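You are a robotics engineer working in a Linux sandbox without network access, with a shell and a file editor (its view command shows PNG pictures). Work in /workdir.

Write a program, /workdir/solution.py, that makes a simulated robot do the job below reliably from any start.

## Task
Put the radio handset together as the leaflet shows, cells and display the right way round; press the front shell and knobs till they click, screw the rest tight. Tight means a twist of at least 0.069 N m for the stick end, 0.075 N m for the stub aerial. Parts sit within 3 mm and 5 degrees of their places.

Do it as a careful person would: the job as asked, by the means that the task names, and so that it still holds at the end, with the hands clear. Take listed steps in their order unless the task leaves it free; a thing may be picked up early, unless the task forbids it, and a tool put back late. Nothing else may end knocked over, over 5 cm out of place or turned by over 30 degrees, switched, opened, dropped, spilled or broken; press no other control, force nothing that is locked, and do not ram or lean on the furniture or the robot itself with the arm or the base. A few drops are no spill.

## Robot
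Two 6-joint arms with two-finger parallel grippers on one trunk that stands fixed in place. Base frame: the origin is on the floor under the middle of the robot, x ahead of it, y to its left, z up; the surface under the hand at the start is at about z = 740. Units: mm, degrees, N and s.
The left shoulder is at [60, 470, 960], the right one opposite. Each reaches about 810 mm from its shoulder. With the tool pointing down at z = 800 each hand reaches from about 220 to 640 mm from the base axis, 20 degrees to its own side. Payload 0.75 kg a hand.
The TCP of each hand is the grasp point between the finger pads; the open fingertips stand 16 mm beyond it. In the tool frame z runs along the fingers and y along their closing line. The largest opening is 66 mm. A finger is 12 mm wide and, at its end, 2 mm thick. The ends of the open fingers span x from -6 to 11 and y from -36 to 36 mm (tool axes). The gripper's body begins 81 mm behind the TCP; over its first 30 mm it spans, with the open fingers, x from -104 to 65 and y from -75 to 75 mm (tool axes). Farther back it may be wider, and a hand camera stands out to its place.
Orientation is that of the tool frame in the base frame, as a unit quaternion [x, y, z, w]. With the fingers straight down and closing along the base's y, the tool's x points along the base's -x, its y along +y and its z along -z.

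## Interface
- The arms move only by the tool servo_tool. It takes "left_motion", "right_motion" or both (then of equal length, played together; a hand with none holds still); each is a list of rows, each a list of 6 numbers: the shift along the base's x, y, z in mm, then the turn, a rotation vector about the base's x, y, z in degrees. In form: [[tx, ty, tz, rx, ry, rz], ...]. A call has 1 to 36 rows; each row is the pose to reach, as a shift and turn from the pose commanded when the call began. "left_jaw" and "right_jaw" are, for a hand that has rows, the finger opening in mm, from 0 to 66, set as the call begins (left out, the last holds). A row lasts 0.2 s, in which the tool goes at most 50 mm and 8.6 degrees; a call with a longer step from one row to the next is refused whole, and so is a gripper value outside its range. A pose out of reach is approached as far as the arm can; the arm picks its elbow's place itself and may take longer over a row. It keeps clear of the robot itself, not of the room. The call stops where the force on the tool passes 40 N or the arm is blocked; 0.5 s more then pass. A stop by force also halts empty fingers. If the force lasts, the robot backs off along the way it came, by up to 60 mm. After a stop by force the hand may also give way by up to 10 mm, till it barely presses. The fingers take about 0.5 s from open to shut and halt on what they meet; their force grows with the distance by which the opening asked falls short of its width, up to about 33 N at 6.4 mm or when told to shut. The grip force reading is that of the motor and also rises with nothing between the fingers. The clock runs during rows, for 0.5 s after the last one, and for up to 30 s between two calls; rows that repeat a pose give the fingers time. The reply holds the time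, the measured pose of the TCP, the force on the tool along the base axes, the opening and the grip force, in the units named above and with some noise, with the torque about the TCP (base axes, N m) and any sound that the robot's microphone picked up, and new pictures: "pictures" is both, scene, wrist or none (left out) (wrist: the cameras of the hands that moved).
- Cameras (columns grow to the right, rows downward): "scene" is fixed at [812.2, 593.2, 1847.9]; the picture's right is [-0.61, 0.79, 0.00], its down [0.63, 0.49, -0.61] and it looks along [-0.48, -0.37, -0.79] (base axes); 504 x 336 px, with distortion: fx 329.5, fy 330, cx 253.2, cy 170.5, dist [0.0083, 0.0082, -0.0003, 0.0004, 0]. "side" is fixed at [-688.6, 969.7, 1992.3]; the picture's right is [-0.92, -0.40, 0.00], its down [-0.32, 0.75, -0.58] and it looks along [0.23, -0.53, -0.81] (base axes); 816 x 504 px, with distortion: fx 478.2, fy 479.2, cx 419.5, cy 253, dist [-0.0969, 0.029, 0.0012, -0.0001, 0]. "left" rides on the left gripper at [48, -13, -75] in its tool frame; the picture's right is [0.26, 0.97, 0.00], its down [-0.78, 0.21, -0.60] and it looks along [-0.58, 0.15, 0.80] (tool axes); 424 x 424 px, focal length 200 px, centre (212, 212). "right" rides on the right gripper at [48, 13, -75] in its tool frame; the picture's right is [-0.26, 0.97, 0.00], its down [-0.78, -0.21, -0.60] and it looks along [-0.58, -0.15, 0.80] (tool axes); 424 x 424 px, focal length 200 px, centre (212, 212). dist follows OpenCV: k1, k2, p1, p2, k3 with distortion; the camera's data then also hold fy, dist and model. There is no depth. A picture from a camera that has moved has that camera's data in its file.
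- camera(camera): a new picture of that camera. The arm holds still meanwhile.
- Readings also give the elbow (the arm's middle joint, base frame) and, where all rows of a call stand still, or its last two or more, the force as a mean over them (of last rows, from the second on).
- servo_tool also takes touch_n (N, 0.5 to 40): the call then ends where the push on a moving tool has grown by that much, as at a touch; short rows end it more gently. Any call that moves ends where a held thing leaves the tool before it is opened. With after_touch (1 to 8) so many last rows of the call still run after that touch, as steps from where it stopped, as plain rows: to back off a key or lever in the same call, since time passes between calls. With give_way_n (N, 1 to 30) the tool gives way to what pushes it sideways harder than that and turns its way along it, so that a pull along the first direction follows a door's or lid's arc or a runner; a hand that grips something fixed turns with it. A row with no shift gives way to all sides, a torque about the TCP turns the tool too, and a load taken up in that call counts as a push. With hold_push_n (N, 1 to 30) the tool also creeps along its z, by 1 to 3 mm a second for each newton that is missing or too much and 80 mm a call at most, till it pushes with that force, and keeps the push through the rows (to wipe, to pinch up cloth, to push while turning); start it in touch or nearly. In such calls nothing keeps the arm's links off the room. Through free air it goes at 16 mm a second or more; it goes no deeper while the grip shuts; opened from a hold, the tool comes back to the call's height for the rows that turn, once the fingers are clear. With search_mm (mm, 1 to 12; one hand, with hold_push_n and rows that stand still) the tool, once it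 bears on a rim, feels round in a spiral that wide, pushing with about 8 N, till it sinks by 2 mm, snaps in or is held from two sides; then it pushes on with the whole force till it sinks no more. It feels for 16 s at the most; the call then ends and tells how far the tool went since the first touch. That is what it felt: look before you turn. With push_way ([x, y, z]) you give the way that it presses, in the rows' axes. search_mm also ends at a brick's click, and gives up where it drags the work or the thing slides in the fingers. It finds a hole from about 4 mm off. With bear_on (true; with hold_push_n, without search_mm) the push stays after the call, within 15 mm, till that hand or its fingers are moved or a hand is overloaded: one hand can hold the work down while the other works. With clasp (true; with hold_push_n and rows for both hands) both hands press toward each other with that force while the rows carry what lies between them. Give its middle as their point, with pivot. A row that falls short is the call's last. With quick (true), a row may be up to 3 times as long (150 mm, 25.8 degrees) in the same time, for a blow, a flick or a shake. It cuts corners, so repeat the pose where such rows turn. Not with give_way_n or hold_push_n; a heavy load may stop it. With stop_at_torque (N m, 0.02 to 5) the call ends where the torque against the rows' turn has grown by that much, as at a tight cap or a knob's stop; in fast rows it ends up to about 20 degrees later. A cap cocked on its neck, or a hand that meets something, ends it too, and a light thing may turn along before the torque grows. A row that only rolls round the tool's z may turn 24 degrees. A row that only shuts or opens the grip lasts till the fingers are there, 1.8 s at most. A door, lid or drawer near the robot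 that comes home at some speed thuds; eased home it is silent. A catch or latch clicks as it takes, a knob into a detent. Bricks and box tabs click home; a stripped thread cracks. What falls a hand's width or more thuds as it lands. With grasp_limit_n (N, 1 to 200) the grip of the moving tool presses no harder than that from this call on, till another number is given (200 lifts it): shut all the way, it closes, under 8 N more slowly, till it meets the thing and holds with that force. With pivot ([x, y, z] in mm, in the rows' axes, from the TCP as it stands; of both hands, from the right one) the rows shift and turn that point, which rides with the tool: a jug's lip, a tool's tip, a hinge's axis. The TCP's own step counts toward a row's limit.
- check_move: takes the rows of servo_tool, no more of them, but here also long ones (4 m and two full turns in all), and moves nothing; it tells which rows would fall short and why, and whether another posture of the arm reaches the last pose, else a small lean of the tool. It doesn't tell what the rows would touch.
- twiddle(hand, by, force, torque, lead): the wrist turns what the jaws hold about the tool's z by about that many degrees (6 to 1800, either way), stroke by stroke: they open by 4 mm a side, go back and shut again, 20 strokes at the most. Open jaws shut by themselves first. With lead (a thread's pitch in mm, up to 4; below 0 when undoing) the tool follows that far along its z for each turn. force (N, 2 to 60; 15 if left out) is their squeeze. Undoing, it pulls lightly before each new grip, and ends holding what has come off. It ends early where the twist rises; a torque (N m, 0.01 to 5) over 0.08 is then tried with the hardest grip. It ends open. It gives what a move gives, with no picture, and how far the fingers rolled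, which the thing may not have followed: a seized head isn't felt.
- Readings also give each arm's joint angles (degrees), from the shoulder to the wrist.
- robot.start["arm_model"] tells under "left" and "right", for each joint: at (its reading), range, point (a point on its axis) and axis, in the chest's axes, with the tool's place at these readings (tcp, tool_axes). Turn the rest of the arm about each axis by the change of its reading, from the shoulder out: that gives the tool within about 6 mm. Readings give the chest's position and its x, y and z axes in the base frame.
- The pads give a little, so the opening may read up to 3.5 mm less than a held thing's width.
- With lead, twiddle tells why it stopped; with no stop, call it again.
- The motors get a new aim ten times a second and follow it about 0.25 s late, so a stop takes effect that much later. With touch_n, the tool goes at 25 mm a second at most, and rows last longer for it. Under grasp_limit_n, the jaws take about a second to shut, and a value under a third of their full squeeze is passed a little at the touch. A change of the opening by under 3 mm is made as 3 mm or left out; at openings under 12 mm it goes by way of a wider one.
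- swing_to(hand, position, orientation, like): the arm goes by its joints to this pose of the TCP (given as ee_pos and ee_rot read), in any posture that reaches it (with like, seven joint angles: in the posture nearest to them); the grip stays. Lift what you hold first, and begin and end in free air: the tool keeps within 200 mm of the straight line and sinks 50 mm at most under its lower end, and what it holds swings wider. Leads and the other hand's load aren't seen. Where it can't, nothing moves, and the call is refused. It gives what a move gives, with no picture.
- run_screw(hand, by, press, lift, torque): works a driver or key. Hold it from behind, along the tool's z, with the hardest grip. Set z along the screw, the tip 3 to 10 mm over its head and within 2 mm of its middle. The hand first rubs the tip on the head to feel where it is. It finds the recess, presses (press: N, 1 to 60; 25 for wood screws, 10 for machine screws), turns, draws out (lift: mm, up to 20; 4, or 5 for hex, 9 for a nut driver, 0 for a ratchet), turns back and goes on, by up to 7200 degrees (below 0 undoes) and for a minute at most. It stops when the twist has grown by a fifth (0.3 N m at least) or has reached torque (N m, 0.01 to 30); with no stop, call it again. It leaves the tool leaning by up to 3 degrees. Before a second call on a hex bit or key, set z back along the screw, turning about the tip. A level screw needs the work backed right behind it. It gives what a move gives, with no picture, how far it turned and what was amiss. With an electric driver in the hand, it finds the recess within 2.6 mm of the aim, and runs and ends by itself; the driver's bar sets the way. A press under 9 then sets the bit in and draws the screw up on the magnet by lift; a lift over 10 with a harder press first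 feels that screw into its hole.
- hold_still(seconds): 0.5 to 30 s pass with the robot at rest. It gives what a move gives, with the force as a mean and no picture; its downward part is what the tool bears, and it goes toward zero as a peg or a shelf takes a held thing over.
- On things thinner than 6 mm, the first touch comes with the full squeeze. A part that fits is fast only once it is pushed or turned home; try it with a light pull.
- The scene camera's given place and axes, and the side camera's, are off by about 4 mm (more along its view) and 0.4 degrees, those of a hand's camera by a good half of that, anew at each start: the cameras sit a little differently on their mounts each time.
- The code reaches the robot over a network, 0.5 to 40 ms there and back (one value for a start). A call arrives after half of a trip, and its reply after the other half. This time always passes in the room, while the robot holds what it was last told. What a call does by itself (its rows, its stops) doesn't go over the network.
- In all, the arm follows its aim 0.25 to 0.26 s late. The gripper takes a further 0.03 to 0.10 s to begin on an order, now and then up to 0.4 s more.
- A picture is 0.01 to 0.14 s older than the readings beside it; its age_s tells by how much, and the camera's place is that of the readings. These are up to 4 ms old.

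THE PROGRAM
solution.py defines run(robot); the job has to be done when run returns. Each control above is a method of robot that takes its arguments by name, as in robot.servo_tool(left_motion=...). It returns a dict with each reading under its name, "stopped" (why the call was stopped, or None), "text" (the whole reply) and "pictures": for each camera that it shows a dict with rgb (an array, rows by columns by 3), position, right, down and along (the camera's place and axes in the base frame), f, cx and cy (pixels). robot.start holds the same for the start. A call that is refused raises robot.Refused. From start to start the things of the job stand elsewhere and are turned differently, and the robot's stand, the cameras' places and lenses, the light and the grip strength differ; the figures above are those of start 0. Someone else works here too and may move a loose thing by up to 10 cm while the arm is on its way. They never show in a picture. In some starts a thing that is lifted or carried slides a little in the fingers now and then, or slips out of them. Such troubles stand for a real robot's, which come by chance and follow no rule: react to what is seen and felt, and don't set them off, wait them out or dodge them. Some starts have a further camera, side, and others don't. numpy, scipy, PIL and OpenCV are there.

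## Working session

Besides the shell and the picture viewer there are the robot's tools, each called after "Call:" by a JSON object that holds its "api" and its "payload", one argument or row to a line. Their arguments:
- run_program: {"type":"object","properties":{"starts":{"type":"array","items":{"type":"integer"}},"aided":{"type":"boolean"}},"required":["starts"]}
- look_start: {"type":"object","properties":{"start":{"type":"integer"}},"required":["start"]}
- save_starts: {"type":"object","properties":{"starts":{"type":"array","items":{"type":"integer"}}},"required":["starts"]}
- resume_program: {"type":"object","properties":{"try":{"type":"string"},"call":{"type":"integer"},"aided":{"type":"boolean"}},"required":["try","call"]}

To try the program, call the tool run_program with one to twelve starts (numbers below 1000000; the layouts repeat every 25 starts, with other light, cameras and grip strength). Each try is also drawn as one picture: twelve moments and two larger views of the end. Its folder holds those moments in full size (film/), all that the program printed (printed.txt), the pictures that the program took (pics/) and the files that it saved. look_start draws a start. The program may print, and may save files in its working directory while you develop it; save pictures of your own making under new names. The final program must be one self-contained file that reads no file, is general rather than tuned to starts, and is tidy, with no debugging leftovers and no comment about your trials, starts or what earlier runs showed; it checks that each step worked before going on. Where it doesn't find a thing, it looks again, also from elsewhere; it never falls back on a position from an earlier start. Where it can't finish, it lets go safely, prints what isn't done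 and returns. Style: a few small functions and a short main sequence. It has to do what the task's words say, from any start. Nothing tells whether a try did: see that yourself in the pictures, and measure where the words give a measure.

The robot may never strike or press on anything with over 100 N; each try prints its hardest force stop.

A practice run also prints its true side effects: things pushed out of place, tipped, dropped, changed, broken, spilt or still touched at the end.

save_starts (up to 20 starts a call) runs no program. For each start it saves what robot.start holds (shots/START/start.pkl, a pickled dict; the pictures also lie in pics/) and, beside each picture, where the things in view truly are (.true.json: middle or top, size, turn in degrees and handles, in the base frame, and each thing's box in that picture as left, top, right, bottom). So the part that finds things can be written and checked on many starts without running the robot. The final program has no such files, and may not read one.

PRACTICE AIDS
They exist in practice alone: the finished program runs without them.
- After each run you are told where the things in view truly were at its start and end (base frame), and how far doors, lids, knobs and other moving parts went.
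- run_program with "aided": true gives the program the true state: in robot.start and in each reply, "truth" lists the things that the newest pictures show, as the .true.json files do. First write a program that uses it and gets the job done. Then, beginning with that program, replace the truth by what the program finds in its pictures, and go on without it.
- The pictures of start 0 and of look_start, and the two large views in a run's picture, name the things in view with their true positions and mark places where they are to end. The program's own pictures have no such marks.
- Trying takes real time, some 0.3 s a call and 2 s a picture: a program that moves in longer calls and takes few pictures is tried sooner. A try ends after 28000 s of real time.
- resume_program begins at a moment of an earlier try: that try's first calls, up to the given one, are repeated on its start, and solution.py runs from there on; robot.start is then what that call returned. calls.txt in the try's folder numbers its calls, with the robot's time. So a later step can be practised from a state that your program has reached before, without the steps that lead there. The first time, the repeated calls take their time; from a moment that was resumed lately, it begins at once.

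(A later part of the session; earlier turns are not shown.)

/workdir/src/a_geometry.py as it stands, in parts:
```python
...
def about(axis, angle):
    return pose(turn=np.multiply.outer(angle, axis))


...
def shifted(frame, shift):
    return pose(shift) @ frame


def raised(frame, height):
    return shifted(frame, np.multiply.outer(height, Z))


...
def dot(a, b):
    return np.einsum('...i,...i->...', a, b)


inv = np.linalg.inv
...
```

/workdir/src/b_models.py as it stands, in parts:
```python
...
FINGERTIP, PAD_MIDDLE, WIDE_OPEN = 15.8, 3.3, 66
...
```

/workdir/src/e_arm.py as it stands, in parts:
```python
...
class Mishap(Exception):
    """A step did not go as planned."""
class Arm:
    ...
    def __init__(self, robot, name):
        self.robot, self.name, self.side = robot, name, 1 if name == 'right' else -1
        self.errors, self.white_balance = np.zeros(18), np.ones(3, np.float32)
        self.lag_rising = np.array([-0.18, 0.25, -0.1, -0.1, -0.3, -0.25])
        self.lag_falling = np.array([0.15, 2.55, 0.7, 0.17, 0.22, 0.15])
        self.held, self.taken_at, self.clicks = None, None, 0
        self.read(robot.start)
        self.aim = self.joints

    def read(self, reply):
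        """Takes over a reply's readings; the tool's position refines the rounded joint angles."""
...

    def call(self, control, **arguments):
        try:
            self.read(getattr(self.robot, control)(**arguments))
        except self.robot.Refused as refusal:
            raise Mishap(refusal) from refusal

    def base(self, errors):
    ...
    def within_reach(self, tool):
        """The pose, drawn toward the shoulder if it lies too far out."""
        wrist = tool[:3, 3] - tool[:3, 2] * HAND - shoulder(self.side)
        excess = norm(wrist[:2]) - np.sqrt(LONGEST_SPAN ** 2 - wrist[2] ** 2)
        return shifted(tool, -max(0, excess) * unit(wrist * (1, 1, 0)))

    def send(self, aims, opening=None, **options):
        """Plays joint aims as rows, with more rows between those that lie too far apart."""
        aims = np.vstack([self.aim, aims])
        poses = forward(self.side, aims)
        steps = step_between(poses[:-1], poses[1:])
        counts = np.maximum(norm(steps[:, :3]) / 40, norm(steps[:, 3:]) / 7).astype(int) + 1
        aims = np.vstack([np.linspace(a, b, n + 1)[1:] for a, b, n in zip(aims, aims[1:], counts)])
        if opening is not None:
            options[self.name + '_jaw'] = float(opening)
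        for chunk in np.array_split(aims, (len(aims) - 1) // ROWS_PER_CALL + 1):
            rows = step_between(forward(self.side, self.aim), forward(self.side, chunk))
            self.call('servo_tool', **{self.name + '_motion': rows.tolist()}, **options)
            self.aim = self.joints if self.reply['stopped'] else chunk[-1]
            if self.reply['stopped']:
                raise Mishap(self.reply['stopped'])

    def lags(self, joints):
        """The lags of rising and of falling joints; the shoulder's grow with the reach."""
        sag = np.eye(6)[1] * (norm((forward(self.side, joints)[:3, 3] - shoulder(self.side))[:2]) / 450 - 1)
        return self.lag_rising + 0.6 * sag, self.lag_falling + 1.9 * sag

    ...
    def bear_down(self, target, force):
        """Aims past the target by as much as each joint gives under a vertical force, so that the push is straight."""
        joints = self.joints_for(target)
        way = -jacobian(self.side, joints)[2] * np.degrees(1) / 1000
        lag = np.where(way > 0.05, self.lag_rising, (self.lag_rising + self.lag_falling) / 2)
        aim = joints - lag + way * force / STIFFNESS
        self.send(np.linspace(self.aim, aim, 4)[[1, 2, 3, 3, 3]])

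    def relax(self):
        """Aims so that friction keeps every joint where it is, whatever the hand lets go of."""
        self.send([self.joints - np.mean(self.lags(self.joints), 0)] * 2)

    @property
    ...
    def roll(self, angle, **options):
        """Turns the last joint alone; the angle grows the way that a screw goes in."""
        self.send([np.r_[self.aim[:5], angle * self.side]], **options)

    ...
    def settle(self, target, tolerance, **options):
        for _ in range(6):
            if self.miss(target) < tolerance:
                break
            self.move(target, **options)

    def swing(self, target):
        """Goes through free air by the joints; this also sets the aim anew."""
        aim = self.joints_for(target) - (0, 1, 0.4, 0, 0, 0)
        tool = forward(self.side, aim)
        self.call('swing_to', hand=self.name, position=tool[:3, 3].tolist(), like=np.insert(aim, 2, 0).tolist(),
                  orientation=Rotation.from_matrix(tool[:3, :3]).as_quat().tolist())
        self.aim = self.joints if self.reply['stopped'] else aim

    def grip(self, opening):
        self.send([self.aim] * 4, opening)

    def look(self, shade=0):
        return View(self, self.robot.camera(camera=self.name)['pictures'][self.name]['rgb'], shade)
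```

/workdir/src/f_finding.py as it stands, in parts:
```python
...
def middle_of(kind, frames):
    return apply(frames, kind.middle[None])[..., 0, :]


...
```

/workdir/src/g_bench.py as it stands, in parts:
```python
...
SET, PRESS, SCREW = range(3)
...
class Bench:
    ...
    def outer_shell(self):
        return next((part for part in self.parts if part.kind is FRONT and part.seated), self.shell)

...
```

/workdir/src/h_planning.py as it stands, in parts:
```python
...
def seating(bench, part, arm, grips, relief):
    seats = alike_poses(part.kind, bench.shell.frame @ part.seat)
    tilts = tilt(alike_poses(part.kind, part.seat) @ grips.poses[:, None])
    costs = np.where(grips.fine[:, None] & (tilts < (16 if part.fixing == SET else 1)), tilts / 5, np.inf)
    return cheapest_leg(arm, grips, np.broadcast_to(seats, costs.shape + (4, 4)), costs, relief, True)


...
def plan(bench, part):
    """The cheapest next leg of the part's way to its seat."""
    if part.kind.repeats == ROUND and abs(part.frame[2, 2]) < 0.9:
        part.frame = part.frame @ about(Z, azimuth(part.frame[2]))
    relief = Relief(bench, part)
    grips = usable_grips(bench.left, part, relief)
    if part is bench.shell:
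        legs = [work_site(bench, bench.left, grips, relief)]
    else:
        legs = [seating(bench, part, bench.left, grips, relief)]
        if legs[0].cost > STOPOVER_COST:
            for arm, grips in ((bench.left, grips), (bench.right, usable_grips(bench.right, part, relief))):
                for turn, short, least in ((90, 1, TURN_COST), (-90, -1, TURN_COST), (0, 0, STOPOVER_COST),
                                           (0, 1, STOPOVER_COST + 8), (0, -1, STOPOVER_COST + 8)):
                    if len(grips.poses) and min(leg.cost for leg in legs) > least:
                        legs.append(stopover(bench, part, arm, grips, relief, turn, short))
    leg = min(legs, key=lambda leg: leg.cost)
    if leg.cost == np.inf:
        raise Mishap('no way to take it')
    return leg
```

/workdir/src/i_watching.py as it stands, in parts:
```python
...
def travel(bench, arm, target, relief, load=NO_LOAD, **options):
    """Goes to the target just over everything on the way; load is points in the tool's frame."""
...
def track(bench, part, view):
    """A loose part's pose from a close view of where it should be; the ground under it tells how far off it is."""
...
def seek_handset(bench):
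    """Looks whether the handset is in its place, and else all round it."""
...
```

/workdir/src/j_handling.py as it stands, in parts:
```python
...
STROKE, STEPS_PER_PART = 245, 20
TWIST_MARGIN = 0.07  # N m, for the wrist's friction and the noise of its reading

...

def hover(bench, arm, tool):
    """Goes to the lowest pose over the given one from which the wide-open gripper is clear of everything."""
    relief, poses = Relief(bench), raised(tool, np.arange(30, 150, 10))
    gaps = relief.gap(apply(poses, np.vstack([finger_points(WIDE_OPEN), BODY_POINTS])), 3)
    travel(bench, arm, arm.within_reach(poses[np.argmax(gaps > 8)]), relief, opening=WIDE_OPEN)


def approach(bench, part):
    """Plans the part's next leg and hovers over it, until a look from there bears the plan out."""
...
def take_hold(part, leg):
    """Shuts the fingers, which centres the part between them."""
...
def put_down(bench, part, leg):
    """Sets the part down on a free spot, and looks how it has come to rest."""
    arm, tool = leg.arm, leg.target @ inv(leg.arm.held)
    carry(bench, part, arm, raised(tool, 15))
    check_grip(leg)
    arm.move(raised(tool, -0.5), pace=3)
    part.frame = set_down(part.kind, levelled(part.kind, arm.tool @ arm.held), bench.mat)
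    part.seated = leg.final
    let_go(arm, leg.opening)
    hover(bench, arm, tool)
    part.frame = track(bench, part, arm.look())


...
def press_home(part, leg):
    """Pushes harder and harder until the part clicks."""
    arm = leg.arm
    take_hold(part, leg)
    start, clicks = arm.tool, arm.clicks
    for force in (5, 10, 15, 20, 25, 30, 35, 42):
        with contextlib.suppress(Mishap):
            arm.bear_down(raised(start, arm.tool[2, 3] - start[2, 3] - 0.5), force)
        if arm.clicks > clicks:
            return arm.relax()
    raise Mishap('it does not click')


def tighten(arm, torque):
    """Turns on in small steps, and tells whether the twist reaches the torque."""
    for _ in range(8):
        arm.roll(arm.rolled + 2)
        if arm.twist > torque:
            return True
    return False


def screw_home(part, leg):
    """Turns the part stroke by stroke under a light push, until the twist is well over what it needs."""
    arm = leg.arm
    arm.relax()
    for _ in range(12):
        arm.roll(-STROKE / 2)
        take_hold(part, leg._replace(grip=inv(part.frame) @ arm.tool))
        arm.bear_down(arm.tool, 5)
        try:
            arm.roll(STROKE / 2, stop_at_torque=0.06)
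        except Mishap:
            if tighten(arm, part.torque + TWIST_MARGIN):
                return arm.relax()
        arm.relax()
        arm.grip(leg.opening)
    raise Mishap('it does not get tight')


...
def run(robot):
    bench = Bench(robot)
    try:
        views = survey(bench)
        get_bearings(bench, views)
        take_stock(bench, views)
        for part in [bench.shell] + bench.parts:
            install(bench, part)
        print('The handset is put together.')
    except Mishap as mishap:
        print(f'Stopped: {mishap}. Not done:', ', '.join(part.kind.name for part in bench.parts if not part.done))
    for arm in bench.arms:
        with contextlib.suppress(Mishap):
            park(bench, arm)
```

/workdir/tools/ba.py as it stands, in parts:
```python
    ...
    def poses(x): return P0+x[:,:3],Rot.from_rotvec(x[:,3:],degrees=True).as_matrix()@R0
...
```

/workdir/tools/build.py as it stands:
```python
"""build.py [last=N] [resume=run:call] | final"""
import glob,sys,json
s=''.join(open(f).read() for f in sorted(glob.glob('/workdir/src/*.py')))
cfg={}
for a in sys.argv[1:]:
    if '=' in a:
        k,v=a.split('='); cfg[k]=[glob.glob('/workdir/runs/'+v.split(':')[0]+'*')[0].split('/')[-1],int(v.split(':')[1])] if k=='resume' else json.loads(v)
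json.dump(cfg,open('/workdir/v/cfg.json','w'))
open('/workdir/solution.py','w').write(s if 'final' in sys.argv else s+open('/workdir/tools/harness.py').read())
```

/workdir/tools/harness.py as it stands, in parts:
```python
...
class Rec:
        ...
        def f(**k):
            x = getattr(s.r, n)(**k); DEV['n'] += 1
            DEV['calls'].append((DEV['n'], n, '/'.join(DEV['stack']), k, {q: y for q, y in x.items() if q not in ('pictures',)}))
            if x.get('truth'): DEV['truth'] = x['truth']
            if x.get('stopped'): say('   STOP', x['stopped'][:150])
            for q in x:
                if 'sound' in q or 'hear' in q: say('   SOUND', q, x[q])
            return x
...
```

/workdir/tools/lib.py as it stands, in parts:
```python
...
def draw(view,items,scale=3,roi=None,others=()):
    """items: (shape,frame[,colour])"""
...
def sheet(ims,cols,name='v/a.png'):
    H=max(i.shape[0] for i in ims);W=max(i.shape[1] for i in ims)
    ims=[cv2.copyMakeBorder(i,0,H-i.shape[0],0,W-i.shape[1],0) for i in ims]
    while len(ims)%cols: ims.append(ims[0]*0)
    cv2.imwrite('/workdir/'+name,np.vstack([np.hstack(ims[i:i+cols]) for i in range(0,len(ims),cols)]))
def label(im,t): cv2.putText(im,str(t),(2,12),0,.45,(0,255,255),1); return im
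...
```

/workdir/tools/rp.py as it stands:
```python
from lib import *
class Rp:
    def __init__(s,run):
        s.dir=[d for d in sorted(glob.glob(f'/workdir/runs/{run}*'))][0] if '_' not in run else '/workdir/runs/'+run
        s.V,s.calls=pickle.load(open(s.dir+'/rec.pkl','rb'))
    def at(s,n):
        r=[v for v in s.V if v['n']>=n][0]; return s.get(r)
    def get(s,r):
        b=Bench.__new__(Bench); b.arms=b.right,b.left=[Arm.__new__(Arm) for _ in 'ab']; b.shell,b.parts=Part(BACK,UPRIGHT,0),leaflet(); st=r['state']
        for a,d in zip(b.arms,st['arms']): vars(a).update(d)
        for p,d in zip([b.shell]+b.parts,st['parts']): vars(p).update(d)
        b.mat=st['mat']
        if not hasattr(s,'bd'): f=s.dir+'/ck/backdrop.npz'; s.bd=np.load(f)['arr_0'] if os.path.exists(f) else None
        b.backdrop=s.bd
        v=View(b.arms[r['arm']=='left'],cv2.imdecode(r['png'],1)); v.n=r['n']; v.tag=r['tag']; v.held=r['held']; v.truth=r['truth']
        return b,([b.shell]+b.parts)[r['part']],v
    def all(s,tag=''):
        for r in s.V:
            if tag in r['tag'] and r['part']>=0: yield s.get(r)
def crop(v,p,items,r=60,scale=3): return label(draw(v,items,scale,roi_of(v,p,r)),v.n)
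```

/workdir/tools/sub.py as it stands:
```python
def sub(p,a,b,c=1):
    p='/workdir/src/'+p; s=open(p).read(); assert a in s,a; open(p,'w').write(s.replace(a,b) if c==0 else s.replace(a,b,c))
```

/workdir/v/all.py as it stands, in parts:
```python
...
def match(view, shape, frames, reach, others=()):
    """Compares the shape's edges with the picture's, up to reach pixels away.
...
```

```bash
cd /workdir && grep -v "move \[\|plan \|  track\|roll -12\|press 5" runs/029_start0/log.txt | cut -c1-150
```

```text
[556] == part 16 stick end real 0s cpu 1s
[573] MISHAP move_on/put_down/track it is not where it was
[573] == part 16 stick end real 24s cpu 1s
[575]   handset moved [-0.4  1.1 -0.4 -0.   0.   0. ]
[575] SEEK
[586]   found [553.4 314.2 756.6] tilt 7 False truth err [-2.  -0.9  2.3] tilt 0 yaw -162.0
[586] == part 16 stick end real 44s cpu 3s
[599]   in hand moved [ 0.2  0.2  0.4 -0.2  3.4 -0. ]
[599]   handset moved [ 0.5 -0.4  0.   0.4 -0.   0. ]
[601]   sinks True [ 0.4 -0.3  0.6 -0.  -0.1 -0.1]
[606]   handset moved [-0.2 -0.2 -0.1 -0.2 -0.1 -0.2]
[606]   shows seated True truth err [-2.9 -0.9 -0.3] tilt 0 yaw -132.0
[606] == part 16 stick end real 70s cpu 4s
[615]     roll 122 [459.1 503.9 810.9] T 0.0 truth err [-2.9 -1.9 -0.3] tilt 0 yaw -15.0
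[621]     roll 122 [458.7 503.4 810.6] T -0.02 truth err [-2.9 -1.9  0.7] tilt 0 yaw 100.0
[627]     roll 122 [458.5 503.  810.4] T 0.0 truth err [-2.9 -1.9  0.7] tilt 0 yaw -144.0
[633]     roll 122 [457.5 503.8 810.8] T 0.03 truth err [-0.9 -0.9  0.7] tilt 1 yaw -28.0
[639]     roll 122 [456.9 503.5 810.7] T 0.04 truth err [-0.9 -1.9  1.7] tilt 1 yaw 88.0
[645]    STOP stopped in row 17 (left hand): the torque grew by the amount asked; the commanded pose is now the measured one
[645]     roll 122 [456.2 503.7 811. ] T -0.19 truth err [ 0.1 -1.9  2.7] tilt 0 yaw -126.0
[646]     roll 103 [456.2 503.7 811. ] T 0.03 truth err [ 0.1 -1.9  2.7] tilt 0 yaw -126.0
[647]     roll 105 [456.2 503.7 811. ] T 0.13 truth err [ 0.1 -1.9  1.7] tilt 0 yaw -128.0
[648]     roll 107 [456.3 503.6 811. ] T 0.14 truth err [ 0.1 -1.9  1.7] tilt 0 yaw -130.0
[648]   tighten True 0.14 truth err [ 0.1 -1.9  1.7] tilt 0 yaw -130.0
[654]   handset moved [-1.8  0.5  0.1 -0.  -0.1 -0.9]
[654] == part 17 stick end real 218s cpu 4s
[681] MISHAP move_on/put_down/track it is not where it was
[681] == part 17 stick end real 259s cpu 5s
[683]   handset moved [-0.5  0.9 -0.2  0.   0.2  0.1]
[683] SEEK
[693]   found [393.6 173.1 754.4] tilt 0 False truth err [-1.4 -0.9  0.2] tilt 0 yaw -138.0
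[693] == part 17 stick end real 278s cpu 7s
[714]   in hand moved [ 0.2  0.3  1.3  0.  -0.2 -0. ]
[714]   handset moved [ 0.6 -0.9  0.3  0.1  0.2 -0. ]
[722]   sinks True [-0.2 -0.4 -0.2  0.3 -0.1 -0.3]
[727]   handset moved [ 0.1 -0.2  0.3 -0.1 -0.2  0. ]
[727]   shows seated True truth err [-1.4 -1.4  0.2] tilt 0 yaw -68.0
[727] == part 17 stick end real 327s cpu 8s
[737]     roll 122 [459.4 607.2 815.5] T -0.01 truth err [-2.4  2.6  0.2] tilt 0 yaw 49.0
[743]     roll 122 [459.7 605.4 818.9] T 0.0 truth err [-3.4  1.6  1.2] tilt 0 yaw 161.0
[747] MISHAP fasten/screw_home/take_hold the fingers are 0.0 mm apart
[747] == part 17 stick end real 384s cpu 8s
[753]   handset moved [ 1.6 -2.8  0.3 -0.   0.  -0.9]
[756]   handset moved [ 0.5  0.3 -0.1  0.1 -0.  -0.1]
[756]   shows seated True truth err [-1.5 -0.7  1.4] tilt 0 yaw 161.0
[756] == part 17 stick end real 396s cpu 9s
[769]     roll 122 [462.5 606.5 814.7] T 0.0 truth err [-3.5  1.3  1.4] tilt 0 yaw -82.0
[775]     roll 122 [463.9 606.7 818.4] T 0.0 truth err [-4.5 -1.7  2.4] tilt 0 yaw 33.0
[779] MISHAP fasten/screw_home/take_hold the fingers are 0.0 mm apart
[779] == part 17 stick end real 454s cpu 9s
[785]   handset moved [ 1.2 -0.5  0.  -0.   0.  -1.6]
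[788]   handset moved [ 0.2  0.5 -0.2  0.   0.  -0.1]
[788]   shows seated True truth err [-1.6 -1.5  2.3] tilt 0 yaw 33.0
[788] == part 17 stick end real 464s cpu 9s
[797]     roll 122 [464.7 607.3 816. ] T 0.02 truth err [-2.6 -1.5  2.3] tilt 0 yaw 153.0
[801] MISHAP fasten/screw_home/take_hold the fingers are 0.0 mm apart
[801] == part 17 stick end real 496s cpu 9s
[807]   handset moved [-1.7 -2.9 -0.1 -0.1 -0.   1.1]
[809]   handset moved [ 1.   0.2  0.1  0.1 -0.1 -0.1]
[809]   shows seated True truth err [-1.3 -0.3  2.3] tilt 0 yaw 153.0
[809] == part 17 stick end real 506s cpu 10s
[818]    STOP stopped in row 17 (left hand): the torque grew by the amount asked; the commanded pose is now the measured one
[818]     roll 122 [461.3 602.5 814.7] T -0.13 truth err [-1.3 -0.3  2.3] tilt 0 yaw -61.0
[819]     roll 107 [461.2 602.5 814.9] T 0.05 truth err [-1.3 -0.3  2.3] tilt 1 yaw -61.0
[820]     roll 109 [461.4 602.5 814.9] T 0.07 truth err [-1.3 -0.3  2.3] tilt 1 yaw -62.0
[821]     roll 111 [461.6 602.8 814.9] T 0.07 truth err [-1.3 -0.3  2.3] tilt 1 yaw -62.0
[822]     roll 113 [461.4 603.1 814.9] T 0.11 truth err [-1.3 -1.3  2.3] tilt 1 yaw -62.0
[823]     roll 115 [461.5 603.1 814.9] T 0.09 truth err [-1.3 -1.3  2.3] tilt 0 yaw -64.0
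[824]     roll 117 [461.5 603.  814.9] T 0.11 truth err [-1.3 -1.3  2.3] tilt 0 yaw -65.0
[825]     roll 119 [461.6 603.  815. ] T 0.13 truth err [-1.3 -1.3  2.3] tilt 0 yaw -67.0
[826]     roll 121 [461.2 603.2 815. ] T 0.18 truth err [-1.3 -1.3  2.3] tilt 0 yaw -68.0
[826]   tighten True 0.18 truth err [-1.3 -1.3  2.3] tilt 0 yaw -68.0
[832]   handset moved [-0.8  0.1 -0.   0.  -0.  -0.9]
[832] == part 18 aerial real 547s cpu 10s
[854] == part 18 aerial real 574s cpu 11s
[872]   in hand moved [-0.1  0.3 -0.6 -0.1 -1.3 -0. ]
[872] MISHAP move_on/insert/track_handset the handset is not where it was
[872] == part 18 aerial real 601s cpu 12s
[880]   handset moved [-0.8  0.5 -0.2 -0.1  0.  -0. ]
[880] SEEK
[891]   found [382.6  44.7 753.9] tilt 0 False truth err [-1.5  0.8  0.5] tilt 0 yaw -115.0
[891] == part 18 aerial real 636s cpu 13s
[912]   in hand moved [ 0.6 -0.1  2.  -0.7  2.9  0. ]
[912]   handset moved [ 0.2 -0.  -0.   0.1 -0.1  0.2]
[920]   sinks False [ 1.1 -4.8  2.7  0.3 -0.1 -0.5]
[922]   in hand moved [ 0.9  0.2  0.1  0.1  1.6 -0. ]
[922]   handset moved [ 0.1  0.  -0.   0.  -0.1 -0.1]
[930]   sinks True [-0.8 -0.4  1.9  0.2  0.1  0.1]
[935]   handset moved [-0.2  1.2 -0.1  0.1  0.1 -0.9]
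[935]   shows seated True truth err [-2.   0.5 -0.8] tilt 0 yaw -141.0
[935] == part 18 aerial real 691s cpu 14s
[952]     roll 122 [374.6 557.  796.5] T -0.02 truth err [ 3.  -0.5 -0.8] tilt 0 yaw -25.0
[956] MISHAP fasten/screw_home/take_hold the fingers are 7.6 mm apart
[956] == part 18 aerial real 729s cpu 14s
[962]   handset moved [-11.9   1.4   0.    0.    0.1  -1.9]
[964]   handset moved [ 0.   0.7 -0.1  0.1 -0.   0.1]
[964]   shows seated True truth err [-2.6  0.2 -0.8] tilt 0 yaw -22.0
[964] == part 18 aerial real 740s cpu 15s
[980]     roll 122 [365.  562.8 794.6] T 0.02 truth err [ 1.4 -0.8  0.2] tilt 0 yaw 98.0
[986]     roll 122 [361.3 564.1 796.1] T -0.01 truth err [ 4.4 -0.8  0.2] tilt 0 yaw -142.0
[992]     roll 122 [360.7 566.7 797.7] T 0.03 truth err [4.4 1.2 0.2] tilt 0 yaw -26.0
[998]     roll 122 [356.2 565.8 798.8] T -0.03 truth err [ 9.4 -4.8  1.2] tilt 0 yaw 93.0
[1004]    STOP stopped in row 5 (left hand): the torque grew by the amount asked; the commanded pose is now the measured one
[1004]     roll 122 [354.6 567.4 803.5] T -0.05 truth err [10.4 -5.8  1.2] tilt 0 yaw 36.0
[1005]     roll -63 [354.8 567.5 803.7] T 0.03 truth err [10.4 -5.8  1.2] tilt 0 yaw 35.0
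[1006]     roll -61 [354.7 567.5 803.7] T 0.06 truth err [10.4 -6.8  1.2] tilt 0 yaw 33.0
[1007]     roll -59 [354.9 567.5 803.9] T 0.02 truth err [10.4 -6.8  1.2] tilt 0 yaw 31.0
[1008]     roll -57 [354.8 567.6 803.9] T 0.06 truth err [10.4 -6.8  1.2] tilt 0 yaw 29.0
[1009]     roll -55 [354.8 567.6 803.9] T 0.02 truth err [10.4 -6.8  1.2] tilt 0 yaw 27.0
[1010]     roll -53 [354.8 567.7 803.8] T 0.05 truth err [10.4 -6.8  1.2] tilt 0 yaw 24.0
[1011]     roll -51 [354.6 567.7 803.8] T -0.02 truth err [10.4 -6.8  1.2] tilt 0 yaw 22.0
[1012]     roll -49 [354.6 567.7 803.8] T -0.02 truth err [10.4 -6.8  1.2] tilt 0 yaw 20.0
[1012]   tighten False -0.02 truth err [10.4 -6.8  1.2] tilt 0 yaw 20.0
[1018]    STOP stopped in row 14 (left hand): the torque grew by the amount asked; the commanded pose is now the measured one
[1018]     roll 122 [350.4 570.3 803.9] T -0.25 truth err [15.4 -7.8  1.2] tilt 0 yaw -169.0
[1019]     roll 68 [350.4 570.3 803.9] T 0.1 truth err [15.4 -7.8  1.2] tilt 0 yaw -169.0
[1020]     roll 70 [350.4 570.3 803.9] T 0.13 truth err [15.4 -7.8  1.2] tilt 0 yaw -171.0
[1021]     roll 72 [350.5 570.2 804. ] T 0.15 truth err [15.4 -7.8  1.2] tilt 0 yaw -172.0
[1021]   tighten True 0.15 truth err [15.4 -7.8  1.2] tilt 0 yaw -172.0
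[1027] MISHAP fasten/check_seat/track_handset the handset is not where it was
[1027] == part 18 aerial real 887s cpu 15s
[1029] MISHAP recover/seek_handset/track_handset the handset is not where it was
[1041]   handset moved [-0.5  0.6 -0.6 -0.2 -0.1  0.3]
[1045] END
```

```bash
cd /workdir && awk -F'[][]' '$2>=640 && $2<=654 || $2>=715 && $2<=745' runs/029_start0/log.txt | grep "move\|press" | cut -c1-100; cd tools; cat > t10.py <<'E'
from rp import *
r=Rp('029'); ims=[]
for n in (573,681):
    b,p,v=r.at(n); ims.append(crop(v,middle_of(p.kind,p.frame),[(p.kind.shape,p.frame)],r=50,scale=4))
for n in (872,1027,1029,912):
    b,p,v=r.at(n); f=b.outer_shell(); ims.append(label(draw(v,[(f.kind.shape,f.frame)],400/424),n))
sheet(ims,3)
E
python t10.py
```

```text
[644]     press 5 [-0.4 -0.1 -0.4] [0.1, -0.3, 4.6]
[651]     move ['let_go'] [ 4.3 -0.1  5.8 -0.1 -0.9  0.2] F [-0.9, -0.8, -1.8] w 23.6
[652]     move ['let_go'] [ 3.9 -0.4  7.   0.1 -1.1  1.1] F [-0.2, 0.7, -3.4] w 23.6
[654]   handset moved [-1.8  0.5  0.1 -0.  -0.1 -0.9]
[715]     move ['sinks_in'] [ 2.7  0.7 -0.4  1.1 -0.2 -0.3] F [-4.2, -2.2, 0.7] w 12.4
[716]     move ['sinks_in'] [ 0.6 -3.3  1.7  0.  -0.   0.3] F [3.5, 1.2, -1.4] w 12.4
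[717]     move ['sinks_in'] [ 3.2 -2.1 -0.3  0.1 -0.3  0.2] F [-3.6, -1.0, 0.6] w 12.4
[718]     move ['sinks_in'] [ 0.7 -2.2  1.9  0.  -0.1  0.2] F [4.5, 0.7, -2.4] w 12.4
[719]     move ['sinks_in'] [ 0.7 -1.3 -1.2  0.1 -0.1  0.3] F [0.6, 0.0, 1.5] w 12.4
[720]     move ['sinks_in'] [ 1.4 -0.6  2.8  0.2 -0.4 -0.2] F [1.3, 0.8, -2.4] w 12.4
[721]     move ['sinks_in'] [ 0.5 -0.3  0.5  0.2 -0.1 -0.2] F [-2.8, -0.6, 1.2] w 12.4
[722]     move ['sinks_in'] [-0.2 -0.4 -0.2  0.3 -0.1 -0.3] F [-1.2, 0.3, 4.6] w 12.4
[724]     move ['let_go'] [ 1.4  0.6  1.  -0.1 -0.1  0. ] F [-0.7, 0.1, -2.8] w 23.6
[725]     move ['let_go'] [ 1.1  0.4  0.6 -0.   0.   0.1] F [-1.2, -0.6, -2.8] w 23.6
[727]   handset moved [ 0.1 -0.2  0.3 -0.1 -0.2  0. ]
[730]     move ['straddle'] [ 0.1 -0.  -1.2  0.2 -0.  -0.3] F [1.2, 1.2, 2.2] w 23.8
[731]     move ['straddle'] [-1.3 -0.5 -2.7  0.   0.5  0.1] F [0.5, 0.1, 1.9] w 23.8
[732]     move ['straddle'] [ 0.3  0.3  0.2  0.1 -0.2  0. ] F [4.4, 0.9, -0.8] w 23.8
[736]     press 5 [-0.9 -0.4 -0.1] [-1.6, -0.3, 8.1]
[742]     press 5 [-1.2 -1.2 -1. ] [-0.4, 0.9, 6.6]
```

View /workdir/v/a.png

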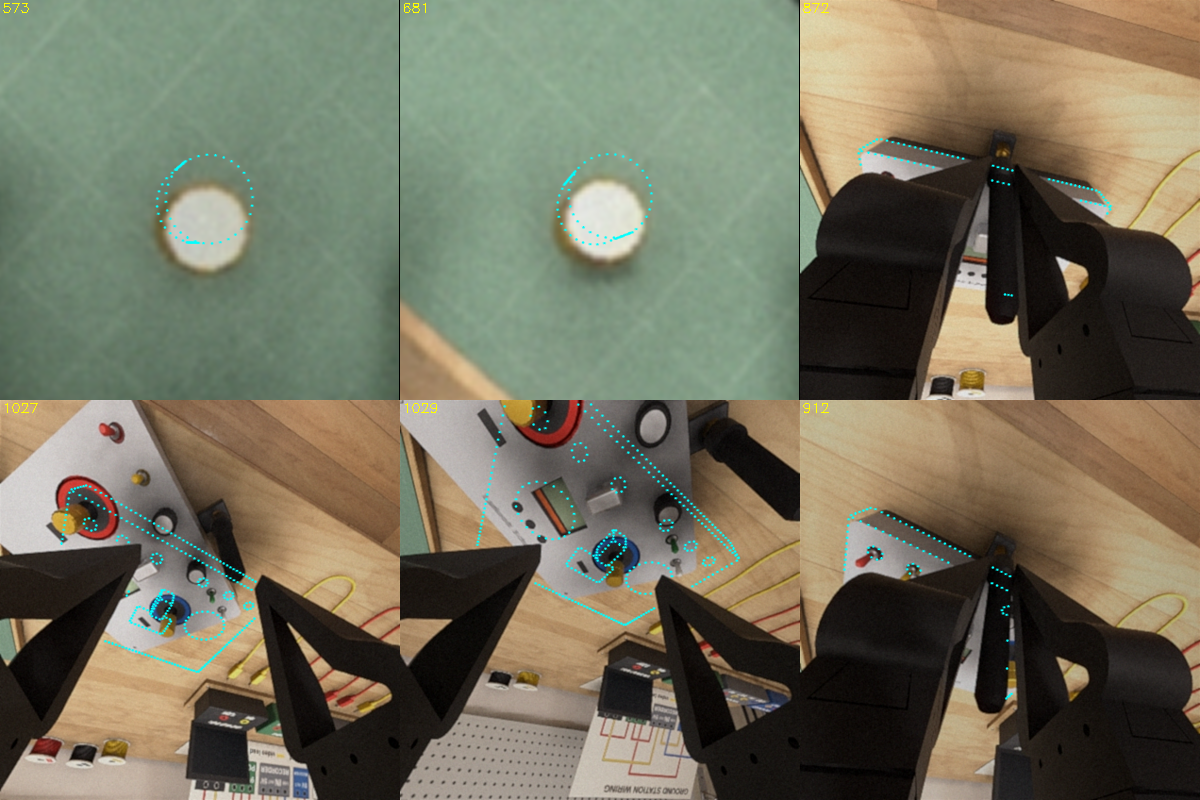

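```bash
cd /workdir/tools && python - <<'E'
from sub import sub
sub('e_arm.py',"self.held, self.taken_at, self.clicks = None, None, 0","self.held, self.taken_at, self.clicks, self.aim_known = None, None, 0, False")
sub('e_arm.py',"""    def call(self, control, **arguments):
        try:
            self.read(getattr(self.robot, control)(**arguments))
        except self.robot.Refused as refusal:
            raise Mishap(refusal) from refusal
""","""    def call(self, control, aim, **arguments):
        try:
            self.read(getattr(self.robot, control)(**arguments))
        except self.robot.Refused as refusal:
            raise Mishap(refusal) from refusal
        self.aim = aim
        if self.reply['stopped']:
            self.aim, self.aim_known = self.resting_aim(), False
            raise Mishap(self.reply['stopped'])
""")
sub('e_arm.py',"""            self.call('servo_tool', **{self.name + '_motion': rows.tolist()}, **options)
            self.aim = self.joints if self.reply['stopped'] else chunk[-1]
            if self.reply['stopped']:
                raise Mishap(self.reply['stopped'])
""","""            self.call('servo_tool', chunk[-1], **{self.name + '_motion': rows.tolist()}, **options)
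""")
sub('e_arm.py',"""self.call('swing_to', hand=self.name, position""","""self.call('swing_to', aim, hand=self.name, position""")
sub('e_arm.py',"""        self.aim = self.joints if self.reply['stopped'] else aim
""","""        self.aim_known = True
""")
sub('e_arm.py','''    def relax(self):
        """Aims so that friction keeps every joint where it is, whatever the hand lets go of."""
        self.send([self.joints - np.mean(self.lags(self.joints), 0)] * 2)
''','''    def resting_aim(self):
        """The aim at which friction keeps every joint where it is, whatever the hand lets go of."""
        return self.joints - np.mean(self.lags(self.joints), 0)

    def relax(self):
        self.send([self.resting_aim()] * 2)
''')
sub('j_handling.py',"""    travel(bench, arm, arm.within_reach(poses[np.argmax(gaps > 8)]), relief, opening=WIDE_OPEN)
""","""    travel(bench, arm, arm.within_reach(poses[np.argmax(gaps > 8)]), relief, opening=WIDE_OPEN)
    if not arm.aim_known:
        arm.swing(raised(arm.tool, 5))
""")
sub('j_handling.py','''    """Sets the part down on a free spot, and looks how it has come to rest."""''','''    """Sets the part down on a free spot."""''')
sub('j_handling.py',"""    hover(bench, arm, tool)
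    part.frame = track(bench, part, arm.look())
""","""    if part is bench.shell:
        seek_handset(bench)
""")
sub('j_handling.py',"""    arm.relax()
    for _ in range(12):
        arm.roll(-STROKE / 2)
        take_hold(part, leg._replace(grip=inv(part.frame) @ arm.tool))
        arm.bear_down(arm.tool, 5)
""","""    start = arm.tool @ about(Z, -arm.rolled - STROKE / 2)
    for _ in range(12):
        arm.relax()
        arm.grip(leg.opening)
        arm.roll(-STROKE / 2)
        arm.settle(shifted(start, (arm.tool - start)[:3, 3] * (1, 1, 0)), 2)
        take_hold(part, leg)
        arm.bear_down(arm.tool, 6)
""")
sub('j_handling.py',"""        arm.relax()
        arm.grip(leg.opening)
    raise Mishap('it does not get tight')""","""    raise Mishap('it does not get tight')""")
sub('j_handling.py',"""    for _ in range(8):
        arm.roll(arm.rolled + 2)""","""    for _ in range(12):
        arm.roll(arm.rolled + 2.5)""")
sub('j_handling.py',"TWIST_MARGIN = 0.07","TWIST_MARGIN = 0.08")
sub('h_planning.py',"""    costs = np.where(grips.fine[:, None] & (tilts < (16 if part.fixing == SET else 1)), tilts / 5, np.inf)
""","""    camera_outside = dot((seats @ grips.poses[:, None])[..., :3, 0], seats[0, :3, 3] - bench.shell.frame[:3, 3]) / 60
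    costs = np.where(grips.fine[:, None] & (tilts < (16 if part.fixing == SET else 1)), tilts / 5, np.inf)
    costs += np.maximum(0, camera_outside + 0.5)
""")
E
cat > ../tools/brief.py <<'E'
"""brief.py RUN : one line per start + mishaps"""
import sys,glob,re
for d in sorted(glob.glob(f'/workdir/runs/{sys.argv[1]}*')):
    L=open(d+'/log.txt').read().split('\n'); part=''; out=[]
    for l in L:
        m=re.match(r'\[(\d+)\] == part (\d+) (.*) real',l)
        if m: part=m.group(2)+' '+m.group(3)
        if 'MISHAP' in l or 'Error' in l or 'crack' in l or 'thud' in l: out.append('   '+part+': '+l[:130].replace('MISHAP ','').replace('move_on/',''))
    s='\n'.join(L); ok=open(d+'/printed.txt').read()
    print(d.split('/')[-1], 'DONE' if 'put together' in ok else 'FAIL at '+part, 'miss', s.count('sinks False'), re.findall(r'calls.*',ok)[-1:])
    if len(sys.argv)<3: print('\n'.join(out[:9])) if out else 0
E
cd .. && python tools/build.py
```

```text
(no output)
```

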